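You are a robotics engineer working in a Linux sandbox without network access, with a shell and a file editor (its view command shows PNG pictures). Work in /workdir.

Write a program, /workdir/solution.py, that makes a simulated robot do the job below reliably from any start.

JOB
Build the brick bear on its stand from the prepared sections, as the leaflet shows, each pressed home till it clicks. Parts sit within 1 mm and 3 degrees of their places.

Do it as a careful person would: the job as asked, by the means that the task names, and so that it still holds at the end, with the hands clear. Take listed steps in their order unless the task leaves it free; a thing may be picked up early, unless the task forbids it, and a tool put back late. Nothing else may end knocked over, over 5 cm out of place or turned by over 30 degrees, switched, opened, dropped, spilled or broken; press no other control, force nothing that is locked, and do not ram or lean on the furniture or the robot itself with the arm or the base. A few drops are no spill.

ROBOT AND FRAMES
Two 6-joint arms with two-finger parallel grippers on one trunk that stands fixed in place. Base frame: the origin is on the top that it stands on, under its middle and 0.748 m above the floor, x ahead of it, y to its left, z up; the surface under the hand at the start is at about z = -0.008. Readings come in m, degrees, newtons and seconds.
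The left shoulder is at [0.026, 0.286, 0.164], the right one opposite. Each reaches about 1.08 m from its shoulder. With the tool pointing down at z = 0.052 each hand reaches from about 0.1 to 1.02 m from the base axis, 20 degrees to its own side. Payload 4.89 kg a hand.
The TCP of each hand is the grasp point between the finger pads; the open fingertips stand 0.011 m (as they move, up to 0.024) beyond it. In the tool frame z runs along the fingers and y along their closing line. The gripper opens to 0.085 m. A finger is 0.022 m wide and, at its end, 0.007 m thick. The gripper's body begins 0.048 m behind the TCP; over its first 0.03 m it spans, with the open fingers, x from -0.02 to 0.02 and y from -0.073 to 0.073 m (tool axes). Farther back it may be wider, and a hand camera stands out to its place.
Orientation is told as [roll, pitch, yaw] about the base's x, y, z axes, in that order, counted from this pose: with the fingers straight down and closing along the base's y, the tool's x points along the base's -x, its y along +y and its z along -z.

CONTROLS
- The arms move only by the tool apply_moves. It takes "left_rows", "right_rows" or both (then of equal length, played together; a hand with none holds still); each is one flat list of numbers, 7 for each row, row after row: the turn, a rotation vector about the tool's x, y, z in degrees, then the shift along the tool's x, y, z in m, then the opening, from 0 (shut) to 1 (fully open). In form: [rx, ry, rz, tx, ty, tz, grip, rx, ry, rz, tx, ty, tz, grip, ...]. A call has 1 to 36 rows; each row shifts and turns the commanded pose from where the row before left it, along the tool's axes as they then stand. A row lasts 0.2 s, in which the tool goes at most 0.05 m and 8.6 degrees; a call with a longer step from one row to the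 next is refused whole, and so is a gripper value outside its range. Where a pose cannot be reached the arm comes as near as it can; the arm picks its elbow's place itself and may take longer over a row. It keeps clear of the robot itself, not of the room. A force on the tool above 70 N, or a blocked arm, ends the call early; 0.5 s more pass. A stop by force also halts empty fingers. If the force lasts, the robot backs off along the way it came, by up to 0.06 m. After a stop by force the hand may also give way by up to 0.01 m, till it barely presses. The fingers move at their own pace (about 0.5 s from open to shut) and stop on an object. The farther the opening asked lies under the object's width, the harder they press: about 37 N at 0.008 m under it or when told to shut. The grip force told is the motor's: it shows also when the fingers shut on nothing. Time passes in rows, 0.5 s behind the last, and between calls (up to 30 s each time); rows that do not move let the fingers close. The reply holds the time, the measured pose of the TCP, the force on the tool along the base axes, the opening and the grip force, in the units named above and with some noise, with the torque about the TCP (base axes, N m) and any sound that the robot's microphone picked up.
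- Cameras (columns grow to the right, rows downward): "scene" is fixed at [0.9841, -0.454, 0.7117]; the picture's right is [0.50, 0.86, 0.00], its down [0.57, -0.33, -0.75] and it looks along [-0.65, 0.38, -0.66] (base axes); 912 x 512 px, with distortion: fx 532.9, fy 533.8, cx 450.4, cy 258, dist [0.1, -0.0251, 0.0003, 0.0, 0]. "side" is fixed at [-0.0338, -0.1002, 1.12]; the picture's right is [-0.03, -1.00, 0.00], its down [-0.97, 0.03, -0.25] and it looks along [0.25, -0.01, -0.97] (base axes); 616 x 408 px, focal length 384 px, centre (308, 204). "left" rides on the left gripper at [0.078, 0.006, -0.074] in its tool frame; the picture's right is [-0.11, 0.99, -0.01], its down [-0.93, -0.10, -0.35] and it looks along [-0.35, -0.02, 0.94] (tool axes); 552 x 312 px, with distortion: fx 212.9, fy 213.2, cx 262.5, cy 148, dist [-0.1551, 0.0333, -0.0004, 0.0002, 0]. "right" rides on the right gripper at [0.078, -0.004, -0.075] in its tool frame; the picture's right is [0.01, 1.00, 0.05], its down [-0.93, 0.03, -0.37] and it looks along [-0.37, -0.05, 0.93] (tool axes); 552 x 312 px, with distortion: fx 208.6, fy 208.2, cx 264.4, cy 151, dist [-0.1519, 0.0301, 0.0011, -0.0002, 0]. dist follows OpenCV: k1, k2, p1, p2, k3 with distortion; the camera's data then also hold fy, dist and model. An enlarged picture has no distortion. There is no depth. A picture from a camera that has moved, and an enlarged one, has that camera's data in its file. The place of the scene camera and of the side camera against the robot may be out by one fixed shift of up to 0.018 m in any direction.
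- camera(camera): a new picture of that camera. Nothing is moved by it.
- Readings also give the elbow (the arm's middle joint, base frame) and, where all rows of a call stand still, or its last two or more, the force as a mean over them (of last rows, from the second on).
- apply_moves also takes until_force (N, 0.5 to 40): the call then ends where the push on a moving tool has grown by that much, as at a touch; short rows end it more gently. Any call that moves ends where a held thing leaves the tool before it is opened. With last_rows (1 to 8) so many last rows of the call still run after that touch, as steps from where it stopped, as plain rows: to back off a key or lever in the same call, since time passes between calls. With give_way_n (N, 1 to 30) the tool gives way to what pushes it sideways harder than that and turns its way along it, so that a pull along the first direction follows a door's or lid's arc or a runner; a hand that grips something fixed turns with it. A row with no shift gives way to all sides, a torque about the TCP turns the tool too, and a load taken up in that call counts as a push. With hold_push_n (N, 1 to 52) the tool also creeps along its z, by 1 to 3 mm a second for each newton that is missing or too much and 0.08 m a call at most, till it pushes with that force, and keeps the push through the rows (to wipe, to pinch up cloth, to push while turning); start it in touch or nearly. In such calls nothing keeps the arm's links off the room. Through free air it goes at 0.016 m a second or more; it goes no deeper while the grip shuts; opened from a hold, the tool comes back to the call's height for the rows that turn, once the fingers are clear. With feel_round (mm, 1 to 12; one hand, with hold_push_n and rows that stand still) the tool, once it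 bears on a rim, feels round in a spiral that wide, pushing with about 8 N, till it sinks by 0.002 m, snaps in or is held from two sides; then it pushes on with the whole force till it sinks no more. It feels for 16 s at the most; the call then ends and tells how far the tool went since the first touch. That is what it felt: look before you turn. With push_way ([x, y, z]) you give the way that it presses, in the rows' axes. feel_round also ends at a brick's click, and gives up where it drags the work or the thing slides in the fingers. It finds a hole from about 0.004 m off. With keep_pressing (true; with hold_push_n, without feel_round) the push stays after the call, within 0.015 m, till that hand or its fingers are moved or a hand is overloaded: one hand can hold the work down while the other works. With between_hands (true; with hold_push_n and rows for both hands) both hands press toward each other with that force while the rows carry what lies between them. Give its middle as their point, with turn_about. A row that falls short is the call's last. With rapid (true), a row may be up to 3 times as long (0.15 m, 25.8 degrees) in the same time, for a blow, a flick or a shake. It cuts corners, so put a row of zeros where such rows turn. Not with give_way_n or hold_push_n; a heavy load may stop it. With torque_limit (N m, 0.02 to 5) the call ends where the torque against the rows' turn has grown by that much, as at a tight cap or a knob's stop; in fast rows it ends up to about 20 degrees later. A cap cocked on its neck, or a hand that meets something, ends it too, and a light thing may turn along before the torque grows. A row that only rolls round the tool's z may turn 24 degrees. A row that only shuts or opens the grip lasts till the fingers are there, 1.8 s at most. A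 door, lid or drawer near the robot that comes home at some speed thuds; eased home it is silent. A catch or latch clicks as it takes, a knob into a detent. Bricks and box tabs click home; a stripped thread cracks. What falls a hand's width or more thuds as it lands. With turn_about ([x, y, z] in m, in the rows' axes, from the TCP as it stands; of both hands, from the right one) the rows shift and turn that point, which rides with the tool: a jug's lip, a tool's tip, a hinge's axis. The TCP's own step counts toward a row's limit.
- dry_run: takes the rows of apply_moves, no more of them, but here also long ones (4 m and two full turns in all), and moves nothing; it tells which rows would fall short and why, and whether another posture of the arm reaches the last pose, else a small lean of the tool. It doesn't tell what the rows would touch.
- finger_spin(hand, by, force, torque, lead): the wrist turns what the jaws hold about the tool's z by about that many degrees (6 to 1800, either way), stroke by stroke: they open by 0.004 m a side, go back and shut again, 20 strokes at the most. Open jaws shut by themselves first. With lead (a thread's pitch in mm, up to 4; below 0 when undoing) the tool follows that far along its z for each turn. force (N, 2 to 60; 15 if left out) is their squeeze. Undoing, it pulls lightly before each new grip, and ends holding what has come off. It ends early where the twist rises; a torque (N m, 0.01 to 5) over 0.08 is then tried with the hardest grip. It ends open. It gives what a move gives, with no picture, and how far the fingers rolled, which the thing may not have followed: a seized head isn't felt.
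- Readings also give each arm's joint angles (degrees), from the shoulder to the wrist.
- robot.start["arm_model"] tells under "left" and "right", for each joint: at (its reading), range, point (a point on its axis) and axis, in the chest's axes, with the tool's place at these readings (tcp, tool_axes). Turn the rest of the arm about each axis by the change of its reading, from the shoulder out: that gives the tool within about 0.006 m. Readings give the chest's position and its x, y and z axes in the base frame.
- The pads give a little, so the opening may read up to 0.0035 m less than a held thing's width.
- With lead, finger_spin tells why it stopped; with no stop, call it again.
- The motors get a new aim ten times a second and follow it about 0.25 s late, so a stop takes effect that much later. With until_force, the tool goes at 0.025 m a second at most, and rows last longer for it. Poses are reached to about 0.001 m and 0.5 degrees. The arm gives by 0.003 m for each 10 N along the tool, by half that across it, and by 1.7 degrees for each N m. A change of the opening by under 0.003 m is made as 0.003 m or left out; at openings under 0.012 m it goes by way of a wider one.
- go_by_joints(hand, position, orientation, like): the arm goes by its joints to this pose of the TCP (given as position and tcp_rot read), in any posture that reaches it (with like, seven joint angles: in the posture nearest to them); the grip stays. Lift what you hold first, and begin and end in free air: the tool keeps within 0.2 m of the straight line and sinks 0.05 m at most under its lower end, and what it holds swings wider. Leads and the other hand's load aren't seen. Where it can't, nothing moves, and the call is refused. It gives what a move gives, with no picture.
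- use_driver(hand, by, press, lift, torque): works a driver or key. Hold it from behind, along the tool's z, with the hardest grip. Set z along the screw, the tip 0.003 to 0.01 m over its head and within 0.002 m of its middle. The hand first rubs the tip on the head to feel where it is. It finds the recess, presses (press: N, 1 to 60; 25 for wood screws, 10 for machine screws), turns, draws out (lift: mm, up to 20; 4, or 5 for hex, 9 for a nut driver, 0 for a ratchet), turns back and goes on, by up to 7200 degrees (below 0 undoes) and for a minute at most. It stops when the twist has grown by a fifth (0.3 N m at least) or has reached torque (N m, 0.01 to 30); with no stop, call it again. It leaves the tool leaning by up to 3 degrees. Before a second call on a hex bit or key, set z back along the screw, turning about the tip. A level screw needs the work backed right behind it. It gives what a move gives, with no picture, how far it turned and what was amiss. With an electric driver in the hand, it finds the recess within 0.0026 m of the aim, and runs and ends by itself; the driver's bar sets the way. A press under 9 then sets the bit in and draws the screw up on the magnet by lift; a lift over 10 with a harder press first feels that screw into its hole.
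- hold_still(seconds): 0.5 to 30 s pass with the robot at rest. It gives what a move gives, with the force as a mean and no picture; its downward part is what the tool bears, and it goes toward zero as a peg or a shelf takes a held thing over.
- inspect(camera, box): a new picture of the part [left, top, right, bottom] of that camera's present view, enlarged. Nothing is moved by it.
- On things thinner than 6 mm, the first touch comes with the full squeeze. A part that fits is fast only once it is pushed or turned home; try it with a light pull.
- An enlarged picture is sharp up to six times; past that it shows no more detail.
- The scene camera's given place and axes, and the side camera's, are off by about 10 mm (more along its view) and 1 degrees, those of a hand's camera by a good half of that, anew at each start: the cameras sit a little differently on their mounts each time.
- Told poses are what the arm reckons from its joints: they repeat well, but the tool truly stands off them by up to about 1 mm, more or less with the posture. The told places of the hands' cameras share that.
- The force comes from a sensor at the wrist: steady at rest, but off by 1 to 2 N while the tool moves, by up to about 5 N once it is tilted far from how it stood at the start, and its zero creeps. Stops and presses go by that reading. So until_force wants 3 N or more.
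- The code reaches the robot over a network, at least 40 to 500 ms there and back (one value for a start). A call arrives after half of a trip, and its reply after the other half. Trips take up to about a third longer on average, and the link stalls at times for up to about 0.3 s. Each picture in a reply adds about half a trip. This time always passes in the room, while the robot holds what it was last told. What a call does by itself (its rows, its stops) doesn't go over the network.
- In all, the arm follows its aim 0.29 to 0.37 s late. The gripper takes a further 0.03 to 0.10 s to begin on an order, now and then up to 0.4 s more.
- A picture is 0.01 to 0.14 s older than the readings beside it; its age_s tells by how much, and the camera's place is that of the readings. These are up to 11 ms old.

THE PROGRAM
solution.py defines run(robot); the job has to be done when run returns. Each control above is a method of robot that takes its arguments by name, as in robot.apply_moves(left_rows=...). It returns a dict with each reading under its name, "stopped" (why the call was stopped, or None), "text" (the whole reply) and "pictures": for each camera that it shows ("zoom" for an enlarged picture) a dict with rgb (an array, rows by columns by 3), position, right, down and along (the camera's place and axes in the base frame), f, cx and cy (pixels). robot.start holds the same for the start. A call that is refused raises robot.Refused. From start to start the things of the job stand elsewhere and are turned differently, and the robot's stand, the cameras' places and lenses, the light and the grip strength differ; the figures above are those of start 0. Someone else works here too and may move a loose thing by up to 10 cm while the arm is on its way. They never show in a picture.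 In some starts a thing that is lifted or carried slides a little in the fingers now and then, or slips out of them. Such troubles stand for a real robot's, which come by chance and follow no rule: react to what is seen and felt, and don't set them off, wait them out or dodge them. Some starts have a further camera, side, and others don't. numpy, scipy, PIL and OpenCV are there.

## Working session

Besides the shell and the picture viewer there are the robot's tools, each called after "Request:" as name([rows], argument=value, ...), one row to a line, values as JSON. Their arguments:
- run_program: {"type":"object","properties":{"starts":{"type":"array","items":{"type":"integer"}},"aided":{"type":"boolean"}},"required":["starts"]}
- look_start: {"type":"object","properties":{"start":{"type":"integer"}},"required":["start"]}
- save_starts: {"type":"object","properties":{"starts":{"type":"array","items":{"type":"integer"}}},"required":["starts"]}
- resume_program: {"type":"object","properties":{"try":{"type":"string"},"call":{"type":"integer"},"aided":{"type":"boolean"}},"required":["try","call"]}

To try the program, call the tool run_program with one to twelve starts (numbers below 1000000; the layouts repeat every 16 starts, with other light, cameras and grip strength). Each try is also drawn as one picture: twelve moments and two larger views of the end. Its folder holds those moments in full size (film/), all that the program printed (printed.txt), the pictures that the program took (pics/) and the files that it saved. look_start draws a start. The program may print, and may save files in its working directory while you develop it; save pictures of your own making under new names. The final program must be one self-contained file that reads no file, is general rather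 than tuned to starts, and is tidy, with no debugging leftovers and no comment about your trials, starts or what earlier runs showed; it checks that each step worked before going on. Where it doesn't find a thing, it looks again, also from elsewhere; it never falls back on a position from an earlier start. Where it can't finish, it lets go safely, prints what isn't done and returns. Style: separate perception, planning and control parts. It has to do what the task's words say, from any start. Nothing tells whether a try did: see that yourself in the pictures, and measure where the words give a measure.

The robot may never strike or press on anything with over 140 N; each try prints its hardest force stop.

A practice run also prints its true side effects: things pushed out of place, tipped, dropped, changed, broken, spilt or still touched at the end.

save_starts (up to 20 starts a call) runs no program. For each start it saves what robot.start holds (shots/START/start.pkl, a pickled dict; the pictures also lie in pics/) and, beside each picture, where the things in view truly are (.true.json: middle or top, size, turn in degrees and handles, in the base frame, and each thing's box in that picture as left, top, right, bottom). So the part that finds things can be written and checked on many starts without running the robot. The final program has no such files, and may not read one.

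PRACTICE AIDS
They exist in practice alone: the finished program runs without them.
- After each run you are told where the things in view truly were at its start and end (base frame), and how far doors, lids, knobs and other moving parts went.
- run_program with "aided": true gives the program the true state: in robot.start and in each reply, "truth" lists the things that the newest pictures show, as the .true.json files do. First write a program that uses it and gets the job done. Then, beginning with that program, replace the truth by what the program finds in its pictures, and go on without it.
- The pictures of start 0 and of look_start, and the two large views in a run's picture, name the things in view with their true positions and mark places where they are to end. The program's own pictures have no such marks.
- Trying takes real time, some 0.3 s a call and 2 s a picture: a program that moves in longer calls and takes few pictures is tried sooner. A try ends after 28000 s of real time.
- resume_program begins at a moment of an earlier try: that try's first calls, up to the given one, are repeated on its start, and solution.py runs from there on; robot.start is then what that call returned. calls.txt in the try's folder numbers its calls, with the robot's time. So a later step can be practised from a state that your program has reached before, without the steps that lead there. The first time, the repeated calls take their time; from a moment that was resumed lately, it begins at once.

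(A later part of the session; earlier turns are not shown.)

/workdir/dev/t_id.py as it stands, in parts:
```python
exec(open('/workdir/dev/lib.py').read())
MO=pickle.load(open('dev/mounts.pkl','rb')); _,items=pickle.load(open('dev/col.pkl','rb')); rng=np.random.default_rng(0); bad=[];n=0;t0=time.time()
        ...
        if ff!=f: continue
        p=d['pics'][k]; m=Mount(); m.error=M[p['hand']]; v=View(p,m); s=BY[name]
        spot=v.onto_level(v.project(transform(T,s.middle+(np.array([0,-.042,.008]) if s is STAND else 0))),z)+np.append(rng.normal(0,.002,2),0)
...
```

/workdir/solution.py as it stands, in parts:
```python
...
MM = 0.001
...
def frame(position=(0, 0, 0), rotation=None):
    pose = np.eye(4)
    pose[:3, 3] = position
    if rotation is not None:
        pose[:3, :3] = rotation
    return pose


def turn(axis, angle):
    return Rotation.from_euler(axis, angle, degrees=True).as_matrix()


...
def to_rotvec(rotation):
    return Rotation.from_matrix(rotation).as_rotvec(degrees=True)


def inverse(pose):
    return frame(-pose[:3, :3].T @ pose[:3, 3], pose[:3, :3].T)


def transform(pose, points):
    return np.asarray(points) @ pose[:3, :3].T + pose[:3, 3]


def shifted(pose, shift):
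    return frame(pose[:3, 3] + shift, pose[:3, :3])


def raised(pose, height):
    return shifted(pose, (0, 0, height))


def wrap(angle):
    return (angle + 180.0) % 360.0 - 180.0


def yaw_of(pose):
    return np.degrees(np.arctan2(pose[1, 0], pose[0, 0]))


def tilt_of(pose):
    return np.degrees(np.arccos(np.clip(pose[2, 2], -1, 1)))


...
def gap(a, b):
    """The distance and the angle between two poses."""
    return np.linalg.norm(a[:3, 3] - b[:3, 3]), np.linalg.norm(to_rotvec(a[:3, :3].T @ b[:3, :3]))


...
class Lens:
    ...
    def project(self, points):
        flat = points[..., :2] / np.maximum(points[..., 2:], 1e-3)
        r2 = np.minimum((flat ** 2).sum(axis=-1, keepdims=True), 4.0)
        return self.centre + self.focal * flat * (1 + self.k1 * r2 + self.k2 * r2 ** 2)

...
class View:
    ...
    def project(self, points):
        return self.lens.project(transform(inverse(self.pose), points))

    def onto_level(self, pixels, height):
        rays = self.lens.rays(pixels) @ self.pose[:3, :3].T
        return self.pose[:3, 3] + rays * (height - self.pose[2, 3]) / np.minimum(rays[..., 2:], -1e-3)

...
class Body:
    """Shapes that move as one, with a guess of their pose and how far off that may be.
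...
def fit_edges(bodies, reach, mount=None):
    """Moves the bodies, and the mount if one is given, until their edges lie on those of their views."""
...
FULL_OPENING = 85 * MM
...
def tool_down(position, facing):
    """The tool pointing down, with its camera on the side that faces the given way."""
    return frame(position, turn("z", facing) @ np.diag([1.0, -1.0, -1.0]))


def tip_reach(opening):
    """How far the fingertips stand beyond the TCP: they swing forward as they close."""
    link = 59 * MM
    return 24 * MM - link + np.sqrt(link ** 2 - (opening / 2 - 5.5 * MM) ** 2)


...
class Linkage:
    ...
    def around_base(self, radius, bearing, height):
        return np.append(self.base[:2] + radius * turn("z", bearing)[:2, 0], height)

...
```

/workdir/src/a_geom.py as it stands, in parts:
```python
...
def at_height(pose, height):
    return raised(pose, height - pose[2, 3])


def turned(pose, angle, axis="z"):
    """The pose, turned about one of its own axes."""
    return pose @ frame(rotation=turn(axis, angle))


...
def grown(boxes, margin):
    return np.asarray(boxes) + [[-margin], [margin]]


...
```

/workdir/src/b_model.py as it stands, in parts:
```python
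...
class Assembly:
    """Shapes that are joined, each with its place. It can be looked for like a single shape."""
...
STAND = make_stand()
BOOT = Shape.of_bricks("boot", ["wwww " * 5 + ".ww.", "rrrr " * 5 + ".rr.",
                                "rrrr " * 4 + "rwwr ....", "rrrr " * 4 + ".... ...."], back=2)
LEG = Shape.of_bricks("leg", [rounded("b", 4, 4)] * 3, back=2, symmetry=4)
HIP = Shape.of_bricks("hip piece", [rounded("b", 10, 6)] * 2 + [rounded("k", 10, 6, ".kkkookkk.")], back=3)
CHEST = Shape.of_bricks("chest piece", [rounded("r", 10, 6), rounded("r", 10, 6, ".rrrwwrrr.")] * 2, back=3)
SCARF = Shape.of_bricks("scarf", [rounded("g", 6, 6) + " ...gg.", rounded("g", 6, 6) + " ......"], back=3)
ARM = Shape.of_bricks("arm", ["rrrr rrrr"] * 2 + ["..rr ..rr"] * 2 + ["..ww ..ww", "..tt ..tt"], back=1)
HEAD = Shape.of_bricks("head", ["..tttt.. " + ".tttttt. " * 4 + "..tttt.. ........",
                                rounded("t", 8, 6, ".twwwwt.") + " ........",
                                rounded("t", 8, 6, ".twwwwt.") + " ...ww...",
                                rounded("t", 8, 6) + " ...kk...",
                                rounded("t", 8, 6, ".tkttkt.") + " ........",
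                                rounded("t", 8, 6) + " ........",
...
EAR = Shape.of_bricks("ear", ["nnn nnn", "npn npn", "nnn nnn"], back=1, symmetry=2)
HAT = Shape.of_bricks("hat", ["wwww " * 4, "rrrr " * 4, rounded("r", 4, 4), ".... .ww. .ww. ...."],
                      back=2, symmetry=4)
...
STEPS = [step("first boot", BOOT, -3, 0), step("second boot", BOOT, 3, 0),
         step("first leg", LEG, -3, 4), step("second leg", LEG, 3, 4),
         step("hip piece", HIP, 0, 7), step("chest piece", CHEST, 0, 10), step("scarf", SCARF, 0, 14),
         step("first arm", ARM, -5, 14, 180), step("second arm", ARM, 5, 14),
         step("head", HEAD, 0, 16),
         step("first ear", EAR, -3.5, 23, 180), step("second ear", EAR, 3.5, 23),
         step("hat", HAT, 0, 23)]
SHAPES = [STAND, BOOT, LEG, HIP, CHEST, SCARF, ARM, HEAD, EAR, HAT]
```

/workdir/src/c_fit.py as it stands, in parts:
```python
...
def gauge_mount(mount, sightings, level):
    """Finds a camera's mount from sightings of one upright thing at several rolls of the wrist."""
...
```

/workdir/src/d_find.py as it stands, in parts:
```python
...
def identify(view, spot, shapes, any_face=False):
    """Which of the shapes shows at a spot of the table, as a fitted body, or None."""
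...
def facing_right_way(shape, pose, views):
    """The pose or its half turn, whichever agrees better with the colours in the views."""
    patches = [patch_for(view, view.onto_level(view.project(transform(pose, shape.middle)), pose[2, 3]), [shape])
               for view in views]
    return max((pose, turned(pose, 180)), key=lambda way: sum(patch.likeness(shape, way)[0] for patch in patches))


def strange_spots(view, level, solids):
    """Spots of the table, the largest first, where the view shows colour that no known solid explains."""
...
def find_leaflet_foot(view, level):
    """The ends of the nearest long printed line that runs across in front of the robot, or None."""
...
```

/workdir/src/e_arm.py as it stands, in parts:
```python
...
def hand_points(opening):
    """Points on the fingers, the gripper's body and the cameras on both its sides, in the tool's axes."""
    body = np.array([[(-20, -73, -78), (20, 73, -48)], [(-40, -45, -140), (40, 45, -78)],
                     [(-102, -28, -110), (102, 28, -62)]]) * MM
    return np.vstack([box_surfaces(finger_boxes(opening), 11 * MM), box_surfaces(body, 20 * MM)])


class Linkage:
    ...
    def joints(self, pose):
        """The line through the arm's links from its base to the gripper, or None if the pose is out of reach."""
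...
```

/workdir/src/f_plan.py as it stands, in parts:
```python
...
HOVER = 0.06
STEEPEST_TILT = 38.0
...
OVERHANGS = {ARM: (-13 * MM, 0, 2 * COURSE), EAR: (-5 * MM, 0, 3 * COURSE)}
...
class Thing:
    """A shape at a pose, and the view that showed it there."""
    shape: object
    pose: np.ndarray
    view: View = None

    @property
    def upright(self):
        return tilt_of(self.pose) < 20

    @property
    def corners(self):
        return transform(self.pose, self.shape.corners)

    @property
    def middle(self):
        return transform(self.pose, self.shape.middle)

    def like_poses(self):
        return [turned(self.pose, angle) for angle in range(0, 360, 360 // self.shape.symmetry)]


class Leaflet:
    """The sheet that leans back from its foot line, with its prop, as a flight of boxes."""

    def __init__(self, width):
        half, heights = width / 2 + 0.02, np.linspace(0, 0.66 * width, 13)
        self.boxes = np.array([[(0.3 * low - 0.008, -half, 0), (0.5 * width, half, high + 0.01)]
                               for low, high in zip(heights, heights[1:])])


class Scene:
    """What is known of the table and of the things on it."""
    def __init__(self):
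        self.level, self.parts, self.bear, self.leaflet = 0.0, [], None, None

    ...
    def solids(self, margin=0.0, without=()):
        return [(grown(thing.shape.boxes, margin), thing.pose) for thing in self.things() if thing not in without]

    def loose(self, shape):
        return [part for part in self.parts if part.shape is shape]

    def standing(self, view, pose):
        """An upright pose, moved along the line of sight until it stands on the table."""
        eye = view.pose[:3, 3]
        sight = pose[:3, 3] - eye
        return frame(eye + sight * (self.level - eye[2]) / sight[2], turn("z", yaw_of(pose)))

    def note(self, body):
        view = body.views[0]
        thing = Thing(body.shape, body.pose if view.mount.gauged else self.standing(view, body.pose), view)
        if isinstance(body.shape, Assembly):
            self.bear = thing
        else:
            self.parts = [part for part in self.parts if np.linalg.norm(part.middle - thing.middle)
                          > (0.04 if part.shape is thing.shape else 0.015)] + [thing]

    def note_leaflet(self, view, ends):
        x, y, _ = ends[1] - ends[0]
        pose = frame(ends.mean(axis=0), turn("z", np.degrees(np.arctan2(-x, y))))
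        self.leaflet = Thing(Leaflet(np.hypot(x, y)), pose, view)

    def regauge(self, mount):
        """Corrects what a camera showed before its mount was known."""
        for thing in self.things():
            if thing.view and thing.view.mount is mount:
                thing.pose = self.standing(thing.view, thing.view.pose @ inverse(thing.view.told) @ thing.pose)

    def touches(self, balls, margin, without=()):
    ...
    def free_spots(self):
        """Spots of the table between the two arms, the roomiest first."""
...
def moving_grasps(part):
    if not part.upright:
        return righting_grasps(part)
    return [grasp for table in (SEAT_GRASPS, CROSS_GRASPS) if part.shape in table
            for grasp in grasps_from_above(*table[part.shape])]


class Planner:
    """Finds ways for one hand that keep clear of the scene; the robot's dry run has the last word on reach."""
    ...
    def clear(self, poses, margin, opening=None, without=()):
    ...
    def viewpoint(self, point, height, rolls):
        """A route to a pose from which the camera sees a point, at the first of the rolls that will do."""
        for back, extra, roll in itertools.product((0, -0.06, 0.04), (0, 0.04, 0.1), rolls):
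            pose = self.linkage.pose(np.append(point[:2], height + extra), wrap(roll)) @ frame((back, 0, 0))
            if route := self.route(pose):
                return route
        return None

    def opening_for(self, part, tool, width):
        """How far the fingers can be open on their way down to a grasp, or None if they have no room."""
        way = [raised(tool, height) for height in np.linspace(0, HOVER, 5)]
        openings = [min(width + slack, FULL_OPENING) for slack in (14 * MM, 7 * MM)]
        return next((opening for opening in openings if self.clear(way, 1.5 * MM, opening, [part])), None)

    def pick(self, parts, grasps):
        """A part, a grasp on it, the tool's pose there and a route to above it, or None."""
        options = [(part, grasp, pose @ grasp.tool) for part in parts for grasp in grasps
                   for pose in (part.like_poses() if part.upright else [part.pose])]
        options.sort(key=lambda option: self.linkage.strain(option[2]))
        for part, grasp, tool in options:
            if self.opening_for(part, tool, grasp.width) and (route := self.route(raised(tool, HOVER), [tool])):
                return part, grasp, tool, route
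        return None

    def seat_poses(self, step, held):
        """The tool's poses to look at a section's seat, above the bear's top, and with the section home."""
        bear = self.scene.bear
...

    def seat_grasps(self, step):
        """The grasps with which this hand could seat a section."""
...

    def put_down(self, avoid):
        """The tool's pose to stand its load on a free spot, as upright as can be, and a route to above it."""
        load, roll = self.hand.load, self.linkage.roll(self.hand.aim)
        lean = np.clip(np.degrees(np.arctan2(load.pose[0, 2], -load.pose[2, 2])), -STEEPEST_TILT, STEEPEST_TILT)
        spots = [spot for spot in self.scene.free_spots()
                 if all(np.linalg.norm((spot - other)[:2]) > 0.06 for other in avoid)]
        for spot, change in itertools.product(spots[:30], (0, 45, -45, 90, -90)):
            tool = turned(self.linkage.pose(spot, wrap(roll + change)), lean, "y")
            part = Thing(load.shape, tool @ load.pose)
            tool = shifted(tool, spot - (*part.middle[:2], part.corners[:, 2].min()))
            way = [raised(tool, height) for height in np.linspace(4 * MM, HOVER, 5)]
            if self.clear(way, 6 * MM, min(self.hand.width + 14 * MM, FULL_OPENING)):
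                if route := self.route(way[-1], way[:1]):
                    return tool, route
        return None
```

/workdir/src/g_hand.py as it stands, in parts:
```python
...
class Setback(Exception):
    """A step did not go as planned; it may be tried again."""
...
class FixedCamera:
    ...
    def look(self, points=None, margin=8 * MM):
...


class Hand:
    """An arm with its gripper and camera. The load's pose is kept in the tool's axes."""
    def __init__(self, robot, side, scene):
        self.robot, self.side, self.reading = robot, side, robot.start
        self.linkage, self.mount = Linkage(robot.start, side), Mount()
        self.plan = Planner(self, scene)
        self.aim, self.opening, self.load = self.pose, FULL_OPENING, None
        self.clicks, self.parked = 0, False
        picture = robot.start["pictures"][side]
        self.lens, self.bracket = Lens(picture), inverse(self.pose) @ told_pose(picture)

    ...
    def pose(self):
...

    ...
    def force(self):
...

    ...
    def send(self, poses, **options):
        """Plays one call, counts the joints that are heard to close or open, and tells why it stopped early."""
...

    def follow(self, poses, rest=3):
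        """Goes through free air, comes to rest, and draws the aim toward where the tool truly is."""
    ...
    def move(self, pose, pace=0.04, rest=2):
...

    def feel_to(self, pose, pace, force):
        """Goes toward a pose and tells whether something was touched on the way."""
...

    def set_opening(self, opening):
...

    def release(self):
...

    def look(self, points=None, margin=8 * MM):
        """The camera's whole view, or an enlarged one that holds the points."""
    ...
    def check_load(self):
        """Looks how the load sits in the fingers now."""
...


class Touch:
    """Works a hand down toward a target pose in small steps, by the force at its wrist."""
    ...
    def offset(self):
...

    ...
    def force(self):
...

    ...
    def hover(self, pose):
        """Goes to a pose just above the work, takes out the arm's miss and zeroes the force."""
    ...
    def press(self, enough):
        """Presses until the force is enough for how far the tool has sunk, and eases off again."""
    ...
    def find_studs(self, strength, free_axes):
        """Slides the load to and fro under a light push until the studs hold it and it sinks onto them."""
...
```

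```bash
cd /workdir && python3 - <<'E'
s=open('src/f_plan.py').read()
s=s.replace('''        """A part, a grasp on it, the tool's pose there and a route to above it, or None."""''','''        """A part, a grasp on it that the hand can get to and the tool's pose there, or None."""''')
s=s.replace('''and (route := self.route(raised(tool, HOVER), [tool])):
                return part, grasp, tool, route''','''and self.route(raised(tool, HOVER), [tool]):
                return part, grasp, tool''')
a=s.index("    def put_down(")
s=s[:a]+'''    def put_down(self, avoid):
        """The tool's pose that stands its load on a free spot, as upright as can be, or None."""
        load = self.hand.load
        lean = np.clip(np.degrees(np.arctan2(load.pose[0, 2], -load.pose[2, 2])), -STEEPEST_TILT, STEEPEST_TILT)
        spots = [spot for spot in self.scene.free_spots()
                 if all(np.linalg.norm((spot - other)[:2]) > 0.06 for other in avoid)]
        facings = sorted((90, -90), key=lambda facing: abs(wrap(facing - yaw_of(self.hand.aim)))) + [180, 0]
        for spot, facing in itertools.product(spots[:30], facings):
            tool = turned(tool_down(spot, facing), lean, "y")
            part = Thing(load.shape, tool @ load.pose)
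            tool = shifted(tool, spot - (*part.middle[:2], part.corners[:, 2].min()))
            way = [raised(tool, height) for height in np.linspace(4 * MM, HOVER, 5)]
            if self.clear(way, 6 * MM, min(self.hand.width + 14 * MM, FULL_OPENING)) and self.route(way[-1], way[:1]):
                return tool
        return None
'''
s=s.replace('''    def standing(self''','''    def relevel(self, level):
        for thing in self.things():
            thing.pose = raised(thing.pose, level - self.level)
        self.level = level

    def before_step(self, index):
        """The scene as it will be when the steps before the given one are done."""
        later = Scene()
        later.level, later.leaflet, later.bear = self.level, self.leaflet, Thing(bear_after(index), self.bear.pose)
        later.parts = [part for part in self.parts if any(step.shape is part.shape for step in STEPS[index:])]
        return later

    def standing(self''')
s=s.replace('''    def regauge(self, mount):
        """Corrects what a camera showed before its mount was known."""
        for thing in self.things():
            if thing.view and thing.view.mount is mount:
                thing.pose = self.standing(thing.view, thing.view.pose @ inverse(thing.view.told) @ thing.pose)
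''','''    def regauge(self):
        """Corrects what was seen before the table's level and the camera's mount were known."""
        for thing, view, seen in self.rough:
            thing.pose = self.standing(view, view.pose @ seen)
        self.rough = [(thing, view, seen) for thing, view, seen in self.rough if not view.mount.gauged]
''')
s=s.replace('''        view = body.views[0]
        thing = Thing(body.shape, body.pose if view.mount.gauged else self.standing(view, body.pose), view)
''','''        thing = self.sighted(body.shape, body.pose, body.views[0])
''')
s=s.replace('''    def note(self, body)''','''    def sighted(self, shape, pose, view):
        if view.mount.gauged or tilt_of(pose) > 20:
            return Thing(shape, pose)
        thing = Thing(shape, self.standing(view, pose))
        self.rough.append((thing, view, inverse(view.pose) @ pose))
        return thing

    def note(self, body)''')
s=s.replace("self.leaflet = Thing(Leaflet(np.hypot(x, y)), pose, view)","self.leaflet = self.sighted(Leaflet(np.hypot(x, y)), pose, view)")
s=s.replace("self.level, self.parts, self.bear, self.leaflet = 0.0, [], None, None","self.level, self.parts, self.bear, self.leaflet, self.rough = 0.0, [], None, None, []")
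s=s.replace('''    """A shape at a pose, and the view that showed it there."""''','''    """A shape at a pose."""''').replace("    view: View = None\n","")
open('src/f_plan.py','w').write(s)
s=open('src/b_model.py').read()
s=s.replace('''SHAPES = [STAND, BOOT, LEG, HIP, CHEST, SCARF, ARM, HEAD, EAR, HAT]
''','''TWO_FACED = (HIP, CHEST, HEAD)


def bear_after(count):
    """The stand with the sections of the first steps on it."""
    return Assembly(STAND.members + [(step.shape, step.place) for step in STEPS[:count]])
''')
open('src/b_model.py','w').write(s)
s=open('dev/lib.py').read()
s=s.replace("BY={","SHAPES = [STAND, BOOT, LEG, HIP, CHEST, SCARF, ARM, HEAD, EAR, HAT]\nBY={")
open('dev/lib.py','w').write(s)
E
cat > src/h_look.py <<'E'


# ======================================================================================
# Control: moving about and looking
# ======================================================================================

# Where the left hand looks over the table from, as x, y and the side its camera is on; the right mirrors them.
STATIONS = [(0.42, 0.15, 180), (0.22, -0.1, 0)]
MORE_STATIONS = [(0.42, -0.12, 180), (0.3, -0.05, 90), (0.33, 0.1, -90), (0.42, 0.2, 30), (0.48, 0.4, 180)]
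SURVEY_HEIGHT = 0.34


class Crew:
    """The two hands, of which one works at a time, and what they have seen."""

    def __init__(self, robot):
        self.scene, self.done = Scene(), 0
        self.hands = [Hand(robot, side, self.scene) for side in ("left", "right")]
        self.fixed = [FixedCamera(robot, name) for name in ("side", "scene") if name in robot.start["pictures"]]

    def go(self, hand, pose):
        route = hand.plan.route(pose)
        if not route:
            raise Setback(f"the {hand.side} arm has no free way")
        hand.follow(route)

    def rise(self, hand):
        """Goes straight up until the hand has room to open wide."""
        height = next((height for height in np.arange(0, 0.2, 0.02)
                       if hand.plan.clear([raised(hand.aim, height - 0.01)], 10 * MM, FULL_OPENING)
                       and hand.plan.clear([raised(hand.aim, height - 0.01)], 10 * MM)), HOVER)
        hand.move(raised(hand.aim, height), 0.015, rest=0)
        if not hand.load:
            hand.opening = FULL_OPENING

    def park(self, hand):
        if not hand.parked:
            linkage = hand.linkage
            roll = np.clip(linkage.roll(hand.aim), -150, 150)
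            self.go(hand, linkage.pose(linkage.around_base(0.45, 120 * linkage.outward, SURVEY_HEIGHT), roll))
            hand.parked = True

    def use(self, hand):
        for other in self.hands:
            if other is not hand:
                self.park(other)
        if hand and hand.level is not None:
            self.scene.relevel(hand.level)

    def busy_first(self):
        return sorted(self.hands, key=lambda hand: hand.parked)

    def at_stations(self, stations):
        for hand in self.busy_first():
            self.use(hand)
            side = hand.linkage.outward
            for x, y, facing in stations:
                if route := hand.plan.route(tool_down((x, side * y, SURVEY_HEIGHT), side * facing)):
                    hand.follow(route)
                    yield hand

    def around(self, point):
        hand = self.busy_first()[0]
        roll = hand.linkage.roll(hand.aim)
        for change in (0, 120, 240):
            if route := hand.plan.viewpoint(point, 0.28, roll + change + np.array([0, 30, -30])):
                hand.follow(route)
                yield hand

    def everywhere(self):
        yield from self.at_stations(STATIONS)
        yield from self.at_stations(MORE_STATIONS)
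        self.use(None)
        yield from self.fixed

    def scan(self, camera, doubted=(), fallen=None):
        """Has a closer look at everything in a camera's view that the scene does not explain."""
        scene, view, tried = self.scene, camera.look(), []
        if not scene.leaflet and view.pose[0, 2] > 0.2 and (ends := find_leaflet_foot(view, scene.level)) is not None:
            scene.note_leaflet(view, ends)
        shapes = [bear_after(self.done), *dict.fromkeys(step.shape for step in STEPS[self.done:])]
        for _ in range(24):
            spots = [spot for spot in strange_spots(view, scene.level, scene.solids(8 * MM, doubted))
                     if all(np.linalg.norm(spot - other) > 0.02 for other in tried)]
            if not spots:
                break
            tried.append(spots[0])
            close = camera.look(spots[:1], 0.09)
            if body := identify(close, spots[0], shapes) or fallen and identify(close, spots[0], [fallen], True):
                scene.note(body)

    def search(self, cameras, found, **options):
        for camera in cameras:
            self.scan(camera, **options)
            if found():
                return True
        return False

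    def survey(self):
        def complete():
            wanted = [step.shape for step in STEPS]
            return scene.bear and scene.leaflet and all(len(scene.loose(s)) >= wanted.count(s) for s in wanted)

        scene = self.scene
        for hand in self.hands:
            if not hand.parked:
                hand.move(at_height(hand.aim, max(hand.aim[2, 3], SURVEY_HEIGHT + 0.02)))
        if not complete() and not self.search(self.everywhere(), complete) and not scene.bear:
            raise Setback("the stand was not found")

    def find_bear(self, cameras):
        old = self.scene.bear
        if not self.search(cameras, lambda: self.scene.bear is not old, doubted=[old]):
            raise Setback("the stand was not found again")

    def find_part(self, shape, near):
        cameras = itertools.chain(self.around(near), self.everywhere())
        if not self.search(cameras, lambda: self.scene.loose(shape), fallen=shape):
            raise Setback(f"no loose {shape.name} was found")

    def examine(self, hand, thing):
        """Looks closely at a thing that is meant to be in the hand's view, and fits it there."""
        view = hand.look(thing.corners, 18 * MM if hand.mount.gauged else 30 * MM)
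        view.screens += self.scene.solids(without=[thing])
        spot = view.onto_level(view.project(thing.middle), thing.corners[:, 2].min())
        body = identify(view, spot, [thing.shape], not thing.upright)
        if not body:
            body = fit_edges([Body(thing.shape, thing.pose, ON_TABLE, [view])], 3 * MM)
            return body if body.support > 0.65 else None
        return body

    def touch_table(self, hand):
        for spot in self.scene.free_spots()[:40:2]:
            over = hand.linkage.pose(spot + (0, 0, tip_reach(0) + 0.02), 0)
            if hand.linkage.stretch(spot) < 0.2 and hand.plan.clear([over], 0.025, 0) and hand.plan.route(over):
                hand.opening = 0
                self.go(hand, raised(over, 0.04))
                if not hand.feel_to(over, 5 * MM, 6) and hand.feel_to(raised(over, -0.04), 1.2 * MM, 4):
                    hand.level = hand.pose[2, 3] - tip_reach(0)
                hand.move(raised(over, 0.05), 0.02)
                hand.opening = FULL_OPENING
                if hand.level is not None:
                    return
        raise Setback(f"the {hand.side} hand did not find the table")

    def gauge(self, hand):
        """Finds the table's level by touch, and the camera's mount from several views of one thing."""
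        scene = self.scene
        self.use(hand)
        if hand.level is None:
            self.touch_table(hand)
        scene.relevel(hand.level)
        scene.regauge()
        things = sorted([scene.bear, *scene.parts],
                        key=lambda thing: hand.linkage.stretch(thing.middle) - 6 * thing.shape.high[0])
        for thing in things[:4]:
            sightings = []
            for roll, height in ((0, 0.25), (-120, 0.11), (0, 0.08), (120, 0.11)):
                if route := hand.plan.viewpoint(thing.middle, scene.level + height, roll + np.array([0, 30, -30])):
                    hand.follow(route)
                    if body := self.examine(hand, thing):
                        sightings.append(body)
            if len(sightings) > 2 and (body := gauge_mount(hand.mount, sightings, scene.level)):
                scene.regauge()
                scene.note(body)
                return
        raise Setback(f"the {hand.side} camera could not be gauged")
E
cat > src/i_build.py <<'E'


# ======================================================================================
# Control: building
# ======================================================================================

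ATTEMPTS = 8


class Builder:
    def __init__(self, robot):
        self.robot, self.crew = robot, Crew(robot)
        self.scene = self.crew.scene

    def seating_hands(self):
        """The hands that have the stand well within their range, the one at work first."""
        stretch = {hand: hand.linkage.stretch(self.scene.bear.middle) for hand in self.crew.busy_first()}
        return [hand for hand in stretch if stretch[hand] <= max(min(stretch.values()), 0.18)]

    def look_from_side(self, hand, part, tool):
        """Makes sure of the front of a section that looks much the same both ways round from above."""
        for angle in (90, -90, 60, -60, 120, -120):
            if route := hand.plan.route(raised(turned(tool, angle), HOVER + 0.02) @ frame((0.04, 0, 0))):
                hand.follow(route)
                return self.crew.examine(hand, part)
        return None

    def pick_up(self, hand, part, grasp, tool):
        crew, shape = self.crew, part.shape
        side = self.look_from_side(hand, part, tool) if shape in TWO_FACED and part.upright else None
        crew.go(hand, raised(tool, HOVER))
        body = crew.examine(hand, part)
        if not body:
            self.scene.parts.remove(part)
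            count = len(self.scene.loose(shape))
            crew.search(crew.around(part.middle), lambda: len(self.scene.loose(shape)) > count, fallen=shape)
            raise Setback(f"the {shape.name} is not where it was")
        part.pose = facing_right_way(shape, body.pose, body.views + side.views) if side else body.pose
        part.pose = min(part.like_poses(), key=lambda pose: gap(pose @ grasp.tool, tool)[1])
        distance, angle = gap(part.pose @ grasp.tool, tool)
        tool = part.pose @ grasp.tool
        opening = hand.plan.opening_for(part, tool, grasp.width)
        if distance > 0.015 or angle > 12 or not opening:
            raise Setback(f"the {shape.name} lies otherwise than was planned for")
        hand.opening = opening
        hand.move(raised(tool, HOVER - 0.015))
        if hand.feel_to(tool, 5 * MM, 8):
            crew.rise(hand)
            crew.search(crew.around(part.middle), lambda: True)
            raise Setback(f"the fingers met something on their way to the {shape.name}")
        hand.send([tool] * 2)
        miss = inverse(hand.pose) @ tool
        hand.set_opening(0)
        if abs(hand.width - grasp.width) > 3 * MM:
            hand.set_opening(opening)
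            raise Setback(f"the fingers did not close well on the {shape.name}")
        self.scene.parts.remove(part)
        centred = frame(miss[:3, 3] * (1, 0, 1), turn("y", to_rotvec(miss[:3, :3])[1]))
        hand.load = Thing(shape, centred @ inverse(grasp.tool))
        hand.move(raised(tool, HOVER), 0.015, rest=0)

    def put_down(self, hand):
        avoid = [hand.aim[:3, 3]]
        for _ in range(3):
            hand.check_load()
            tool = hand.plan.put_down(avoid)
            if tool is None:
                break
            self.crew.go(hand, raised(tool, HOVER))
            if not hand.feel_to(raised(tool, 12 * MM), 5 * MM, 6):
                hand.feel_to(raised(tool, -4 * MM), 1 * MM, 4)
                if hand.width < 3 * MM:
                    raise Setback(f"the {hand.load.shape.name} slipped out of the fingers")
                self.scene.parts.append(settled(Thing(hand.load.shape, hand.pose @ hand.load.pose), self.scene.level))
                hand.release()
                self.crew.rise(hand)
                return
            hand.move(raised(tool, HOVER), 0.015)
            avoid.append(tool[:3, 3])
        raise Setback(f"no free spot was found for the {hand.load.shape.name}")

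    def ferry(self, parts):
        """Takes one of the parts with either hand and stands it on a roomy spot that both can reach."""
        pairs = sorted(itertools.product(self.crew.hands, parts),
                       key=lambda pair: pair[0].linkage.stretch(pair[1].middle) + 0.1 * pair[0].parked)
        for hand, part in pairs:
            self.crew.use(hand)
            if choice := hand.plan.pick([part], moving_grasps(part)):
                self.pick_up(hand, *choice)
                self.put_down(hand)
                return True
        return False

    def will_be_awkward(self, part):
        """Whether no seating hand will get at a part once the bear has grown up to its step."""
        index = max(index for index, step in enumerate(STEPS) if step.shape is part.shape)
        plans = [Planner(hand, self.scene.before_step(index)) for hand in self.seating_hands()]
        return not any(plan.pick([part], plan.seat_grasps(STEPS[index])) for plan in plans)

    def fetch(self, step):
        """The hand that holds the step's section, ready to seat it."""
        crew, scene = self.crew, self.scene
        for _ in range(4):
            if not scene.loose(step.shape):
                crew.find_part(step.shape, crew.busy_first()[0].aim[:3, 3])
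            parts = scene.loose(step.shape)
            for hand in self.seating_hands():
                crew.use(hand)
                if choice := hand.plan.pick([part for part in parts if part.upright], hand.plan.seat_grasps(step)):
                    self.pick_up(hand, *choice)
                    return hand
            neighbours = [other for other in scene.parts if other not in parts
                          and any(np.linalg.norm(other.middle - part.middle) < 0.1 for part in parts)]
            if not self.ferry(parts) and not self.ferry(neighbours):
                break
        raise Setback(f"no hand can take the {step.shape.name} to its seat")

    def sight_seat(self, hand, step):
        """Carries the load to above the bear and measures both; gives the pose where the load belongs."""
        top = Assembly([(shape, place) for shape, place in self.scene.bear.shape.members
                        if place[2, 3] + shape.high[2] > step.place[2, 3] - 0.015])
        taken = hand.load.pose
        for needed in (0.62, 0.55, 0.48):
            bear = self.scene.bear
            self.crew.go(hand, hand.plan.seat_poses(step, hand.load.pose)[0])
            hand.check_load()
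            distance, angle = gap(taken, hand.load.pose)
            if distance > 1.8 * MM or angle > 2.5:
                raise Setback(f"the {step.shape.name} slid in the fingers")
            view = hand.look(transform(bear.pose, top.corners))
            spread = [2 * MM, 2 * MM, 0.5 * MM, 0.1, 0.1, 2]
            body = fit_edges([Body(top, bear.pose, spread, [view], pivot=step.place[:3, 3])], 4 * MM)
            if body.support > needed:
                bear.pose = frame((*body.pose[:2, 3], self.scene.level), turn("z", yaw_of(body.pose)))
                return body.pose @ step.place
            self.crew.find_bear(self.crew.around(bear.middle))
        raise Setback("the seat could not be made out")

    def insert(self, hand, step, goal, clicks):
        """Lowers the load onto its seat and tells whether it found the studs."""
        shape, to_tool = step.shape, inverse(hand.load.pose)
        above = raised(goal, self.scene.bear.shape.high[2] - step.place[2, 3] + 0.02)
        outward = frame((MM * (shape is ARM), 0, 0))
        entry = 3.5 * MM + EAR.high[2] * (shape is HAT)
        hand.move(above @ outward @ outward @ to_tool, 0.02)
        if hand.feel_to(raised(goal, entry + 4 * MM) @ outward @ outward @ to_tool, 4 * MM, 5):
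            raise Setback(f"the {shape.name} met something above its seat")
        touch = Touch(hand, goal @ to_tool, clicks)
        touch.hover(raised(goal, entry) @ outward @ to_tool)
        free_axes = goal[:3, 1:2].T if shape in (ARM, HAT) else goal[:3, :2].T
        if touch.find_studs(17 if shape in (HIP, CHEST, SCARF, HEAD) else 9, free_axes):
            return True
        hand.move(at_height(hand.aim, (above @ to_tool)[2, 3]), 5 * MM)
        return False

    def tamp(self, hand, step, clicks):
        """Presses a section home from above with shut fingers; tells whether it clicked and lies as low as it should."""
        shape, overhangs = step.shape, step.shape in OVERHANGS
        spot = transform(self.scene.bear.pose @ step.place, OVERHANGS.get(shape, (0, 0, shape.high[2])))
        tool = raised(tool_down(spot, yaw_of(hand.aim)), tip_reach(0))
        hand.move(at_height(hand.aim, max(tool[2, 3] + 7 * MM, hand.aim[2, 3])), 0.012, rest=0)
        hand.move(at_height(tool, hand.aim[2, 3]), rest=1)
        hand.set_opening(0)
        if hand.width > 3 * MM:
            hand.release()
            self.crew.rise(hand)
            return False
        touch = Touch(hand, tool, clicks)
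        touch.hover(raised(tool, 4.5 * MM))
        touch.bear()
        firm, most = (15, 26) if overhangs else (24, 42)
        touch.press(lambda sunk: firm if touch.clicked else most)
        low = -2 * MM < touch.offset[2] < 2.8 * MM
        self.crew.rise(hand)
        return touch.clicked and low

    def view_section(self, hand, step):
        """The fit of a section near its place on the bear and how far it is off that place, or None."""
        bear, roll = self.scene.bear, hand.linkage.roll(hand.aim)
        part = Thing(step.shape, bear.pose @ step.place)
        under = Assembly([(shape, place) for shape, place in bear.shape.members if place is not step.place
                          and -0.015 < place[2, 3] + shape.high[2] - step.place[2, 3] < 0.03])
        others = [(shape.boxes, bear.pose @ place) for shape, place in bear.shape.members if place is not step.place]
        for change in (0, 90, -90):
            rolls = roll + change + np.array([0, 180, 30, -30])
            if route := hand.plan.viewpoint(part.middle, bear.corners[:, 2].max() + 0.04, rolls):
                hand.follow(route)
                view = hand.look(part.corners, 20 * MM)
                fingers = view.screens
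                view.screens = fingers + others + [(grown(step.shape.boxes, MM), part.pose)]
                seat = fit_edges([Body(under, bear.pose, [MM, MM, 0.3 * MM, 0.1, 0.1, 0.5], [view])], 2 * MM)
                view.screens = fingers + others
                body = fit_edges([Body(step.shape, part.pose, [2 * MM] * 3 + [1, 1, 3], [view])], 3 * MM)
                if body.support > 0.55:
                    return body, gap(seat.pose @ step.place, body.pose)
        return None

    def press_home(self, hand, step, clicks):
        """Lets go of a section that sits on its studs, presses it home and makes sure that it is."""
        scene, done = self.scene, self.crew.done
        hand.release()
        scene.bear.shape = bear_after(done + 1)
        if self.tamp(hand, step, clicks):
            return
        seen = self.view_section(hand, step)
        if seen and seen[1][0] < 1.1 * MM and seen[1][1] < 2.5:
            return
        scene.bear.shape = bear_after(done)
        if seen:
            scene.parts.append(Thing(step.shape, seen[0].pose))
        raise Setback(f"the {step.name} did not go home")

    def build(self, step):
        self.scene.bear.shape = bear_after(self.crew.done)
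        hand = self.fetch(step)
        clicks = hand.clicks
        if not any(self.insert(hand, step, self.sight_seat(hand, step), clicks) for _ in range(2)):
            raise Setback(f"the {step.name} did not find its studs")
        self.press_home(hand, step, clicks)
        self.crew.done += 1

    def let_go(self):
        """Gets the hands clear of the work, and stands what they hold on the table."""
        for hand in self.crew.hands:
            if hand.parked:
                continue
            if hand.load and hand.width < 3 * MM:
                shape, hand.load = hand.load.shape, None
                count = len(self.scene.loose(shape))
                self.crew.rise(hand)
                self.crew.search(self.crew.around(hand.aim[:3, 3]), lambda: len(self.scene.loose(shape)) > count,
                                 fallen=shape)
            self.crew.rise(hand)
            if hand.load:
                self.put_down(hand)

    def persist(self, action, *arguments):
        """Does an action, and begins it anew with empty hands after a setback."""
        for attempt in range(ATTEMPTS):
            try:
                if attempt:
                    self.let_go()
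                return action(*arguments)
            except (Setback, self.robot.Refused) as setback:
                print(f"Setback: {setback}.")
        raise Setback("there were too many setbacks in a row")

    def work(self):
        crew = self.crew
        self.persist(crew.survey)
        for hand in crew.busy_first():
            self.persist(crew.gauge, hand)
        self.persist(crew.use, None)
        for part in [part for part in self.scene.parts if self.will_be_awkward(part)]:
            self.persist(lambda: part in self.scene.parts and self.ferry([part]))
        for step in STEPS:
            self.persist(self.build, step)
            print(f"The {step.name} is home.")

    def withdraw(self):
        self.let_go()
        self.crew.use(None)


def run(robot):
    builder = Builder(robot)
    for stage in (builder.work, lambda: builder.persist(builder.withdraw)):
        try:
            stage()
        except Setback as setback:
            print(f"Giving up: {setback}.")
    missing = [step.name for step in STEPS[builder.crew.done:]]
    print(f"Not done: {', '.join(missing)}." if missing else "The bear is built.")
E
python3 - <<'E'
s=open('/workdir/src/g_hand.py').read()
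s=s.replace("self.clicks, self.parked = 0, False","self.clicks, self.parked, self.level = 0, False, None")
open('/workdir/src/g_hand.py','w').write(s)
s=open('/workdir/src/f_plan.py').read()
s=s.replace('''class Leaflet:''','''def settled(thing, level):
    """A thing as it lies once it has tipped onto the face that is nearest to the table."""
    axis = np.argmax(np.abs(thing.pose[2, :3]))
    tip = Rotation.align_vectors([0, 0, np.sign(thing.pose[2, axis])], thing.pose[:3, axis])[0].as_matrix()
    lying = Thing(thing.shape, frame(thing.middle, tip) @ frame(-thing.middle) @ thing.pose)
    return Thing(thing.shape, raised(lying.pose, level - lying.corners[:, 2].min()))


class Leaflet:''')
open('/workdir/src/f_plan.py','w').write(s)
E
cat > dev/trace.py <<'E'

# ---- development tracing (not part of the final program)
import builtins,pickle,time,traceback
np.set_printoptions(precision=2,suppress=True,linewidth=200)
_T=[0.0]; _B=[]; _REC=[]
def log(*a): builtins.print(' '.join(' '.join(str(x) for x in ('%.0f'%_T[0],)+a).split()),file=open('log.txt','a'))
def print(*a):
    log('##',*a)
    if 'is home' not in a[0]: builtins.print(a[0][:110])
def pv(T): return np.concatenate([T[:3,3]*1000,to_rotvec(T[:3,:3])])
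def pw(T): return np.round(T[:3,3]*1000,1).tolist(),round(float(yaw_of(T)),1),round(float(tilt_of(T)),1)
def hook(owner,name,after=None,before=None):
    f=owner[name] if isinstance(owner,dict) else getattr(owner,name)
    def g(*a,**k):
        if before: before(*a,**k)
        r=f(*a,**k)
        if after: after(r,*a,**k)
        return r
    owner.__setitem__(name,g) if isinstance(owner,dict) else setattr(owner,name,g)
G=globals()
def _send(r,h,poses,**k):
    _T[0]=h.reading['time']
    if r or h.reading.get('heard'): log('  !',h.side,r,h.reading.get('heard'),h.force)
hook(Hand,'send',_send)
def _view(r,v,picture,*a,**k): v.picture=picture
hook(View,'__init__',_view)
def _id(r,view,spot,shapes,any_face=False):
    log(' id',len(_REC),np.round(spot*1000).tolist(),len(shapes),any_face,r and (r.shape.name,pw(r.pose),'%.2f %.2f'%(r.support,r.likeness)))
    _REC.append(dict(kind='id',picture=view.picture,error=view.mount.error,gauged=view.mount.gauged,screens=view.screens,spot=spot,shapes=[s.name for s in shapes],any_face=any_face,result=r and (r.shape.name,r.pose,r.support,r.likeness),done=_B[0].crew.done))
hook(G,'identify',_id)
def _ih(r,view,shape,held):
    log(' inhand',len(_REC),pv(inverse(held)@r))
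    _REC.append(dict(kind='hand',picture=view.picture,error=view.mount.error,gauged=True,screens=view.screens,tool=view.tool,shape=shape.name,held=held,result=r))
hook(G,'fit_in_hand',_ih)
hook(G,'gauge_mount',lambda r,m,s,l: log('GAUGE',pv(m.error),'level %.4f'%l,np.array([b.support for b in s]),r and (r.shape.name,round(r.support,2),pw(r.pose))))
hook(G,'find_leaflet_foot',lambda r,*a: log('leaflet',r is not None and np.round(r,3).tolist()))
hook(Crew,'scan',before=lambda c,cam,**k: log('SCAN',getattr(cam,'side',None) and (cam.side,pw(cam.pose))))
hook(Crew,'park',before=lambda c,h: h.parked or log('park',h.side))
hook(Builder,'__init__',lambda r,b,robot: _B.append(b))
hook(Builder,'pick_up',before=lambda b,h,p,g,t: log('PICK',h.side,p.shape.name,pw(p.pose),'roll %.0f'%h.linkage.roll(t),'w',g.width))
hook(Builder,'put_down',lambda r,b,h: log('PUT',h.side,pw(b.scene.parts[-1].pose)))
hook(Builder,'will_be_awkward',lambda r,b,p: log('part',p.shape.name,pw(p.pose),'AWKWARD'*r))
hook(Builder,'tamp',lambda r,b,h,s,c: log('TAMPED',r,h.clicks-c),before=lambda *a: log('TAMP'))
hook(Builder,'view_section',lambda r,*a: log('SECTION',r and (r[0].support,r[1])))
hook(Builder,'insert',lambda r,*a: log('INSERTED',r))
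def _snap(b,step):
    log('STEP',step.name); sc=b.scene
    pickle.dump(dict(t=_T[0],done=b.crew.done,level=sc.level,parts=[(p.shape.name,p.pose) for p in sc.parts],bear=sc.bear.pose,leaflet=sc.leaflet and (sc.leaflet.shape.boxes,sc.leaflet.pose),
        hands=[{k:getattr(h,k) for k in('aim','opening','clicks','parked','level')}|dict(error=h.mount.error) for h in b.crew.hands],arm_model=b.robot.start['arm_model']),open('snap_%02d_%d.pkl'%(b.crew.done,_T[0]),'wb'))
hook(Builder,'build',before=_snap)
def _fe(r,bodies,reach,mount=None):
    if isinstance(r.shape,Assembly) and r.pivot.any(): log(' bear',pv(inverse(r.guess)@r.pose),'%.2f'%r.support)
hook(G,'fit_edges',_fe)
import sys
def _go(r,t,aim):
    R=_B[0].scene.bear.pose[:3,:3]
    log('   ',sys._getframe(2).f_code.co_name,t.offset@R*1000,to_rotvec(t.hand.pose[:3,:3]@t.target[:3,:3].T)@R,t.force@R)
hook(Touch,'go',_go)
class _Robot:
    def __init__(s,r): s.r=r
    def __getattr__(s,k): return getattr(s.r,k)
    def dry_run(s,**k):
        r=s.r.dry_run(**k)
        if 'every row is in reach' not in r['text']: log('  dry',list(k)[0],len(list(k.values())[0])//7,r['text'][:260])
        return r
_run=run
def run(robot):
    try: _run(_Robot(robot))
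    except SystemExit: pass
    except Exception: log(traceback.format_exc()); builtins.print(traceback.format_exc()[-600:])
    for d in _REC: d['picture']=dict(d['picture'],rgb=cv2.imencode('.png',np.asarray(d['picture']['rgb'],np.uint8))[1])
    pickle.dump(_REC,open('rec.pkl','wb')); log('cpu',time.process_time())
E
cat > dev/only_prep.py <<'E'
def _stop(b,step):
    sc=b.scene; b.crew.use(None)
    for i,st in enumerate(STEPS): log('seatable',st.name,[(h.side,len(Planner(h,sc.before_step(i)).seat_grasps(st))) for h in b.seating_hands()])
    for p in sc.parts: b.will_be_awkward(p)
    raise SystemExit
hook(Builder,'build',before=_stop)
E
cat src/*.py dev/trace.py dev/only_prep.py > solution.py; python3 - <<'E'
exec(open('/workdir/dev/lib.py').read())
st=pickle.load(open('shots/0/start.pkl','rb'))
class R: start=st
c=Crew(R)
for h in c.hands: print(h.linkage.joints(h.pose).round(3).tolist(), st[h.side+'_elbow'], h.linkage.offsets, h.linkage.upper+h.linkage.fore)
print(len(hand_points(.085)), [k for k in st if 'force' in k])
E
sed -i 's/^    print(f,lf.*$//; s/^    for p in \[p for p in d\[.pics.\] if p\[.tag.\]==.survey. and/    for p in [p for p in d["pics"] if 0 and/; s/print(.  BAD.,p\[.tag.\]/print("  BAD",str(p["tag"])[:8]/; s/v=View(p,m); s=BY/m.gauged=True; v=View(p,m); s=BY/' dev/t_id.py; python3 dev/t_id.py
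```

```text
[[0.06, 0.42, 0.164], [0.026, 0.286, 0.164], [0.126, 0.261, 0.577], [0.158, 0.388, 0.577], [0.526, 0.295, 0.48], [0.495, 0.172, 0.48], [0.592, 0.147, 0.48], [0.592, 0.147, 0.378]] [0.158, 0.388, 0.5771] [ 0.   -0.14 -0.14 -0.01 -0.01 -0.13 -0.13] 0.8171073313841395
[[0.06, -0.42, 0.164], [0.108, -0.291, 0.164], [0.169, -0.314, 0.584], [0.123, -0.436, 0.584], [0.485, -0.572, 0.517], [0.529, -0.453, 0.517], [0.623, -0.488, 0.517], [0.623, -0.488, 0.415]] [0.123, -0.4361, 0.5841] [0.   0.14 0.14 0.01 0.01 0.13 0.13] 0.8170584415652914
682 ['left_ft_force', 'left_grip_force', 'right_ft_force', 'right_grip_force']
  BAD survey2 leg None
  BAD fixed leg ('leg', array([   0.14,   -0.06,    0.02,    0.  ,   -0.  , -175.69]), np.float64(0.8486991869121883))
  BAD fixed arm ('ear', array([ 9.13,  3.8 , -0.01, -0.  , -0.  , 89.98]), np.float64(0.7403793835831263))
  BAD fixed ear ('ear', array([ 0.11, -0.16,  0.04, -0.  , -0.  , -5.23]), np.float64(0.7216060659682497))
  BAD survey2 head ('head', array([   0.07,   -0.02,   -0.11,   -0.01,   -0.02, -179.8 ]), np.float64(0.6693254003526892))
  BAD survey2 head ('head', array([  -0.15,   -0.43,    0.79,   -0.01,   -0.02, -179.86]), np.float64(0.7184610939493207))
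  BAD fixed ear ('ear', array([-0.19, -0.09,  0.07, -0.  ,  0.  ,  4.01]), np.float64(0.8139704987428422))
  BAD fixed leg None
  BAD fixed head ('head', array([ -0.03,  -0.26,  -0.09,  -0.  ,   0.01, 179.89]), np.float64(0.6805566335134324))
  BAD survey2 hip piece None
  BAD survey2 head ('head', array([  0.  ,  -0.03,  -0.03,  -0.  ,  -0.01, 179.93]), np.float64(0.7197453016627641))
  BAD fixed arm None
213 12 0.6003824589957654
```

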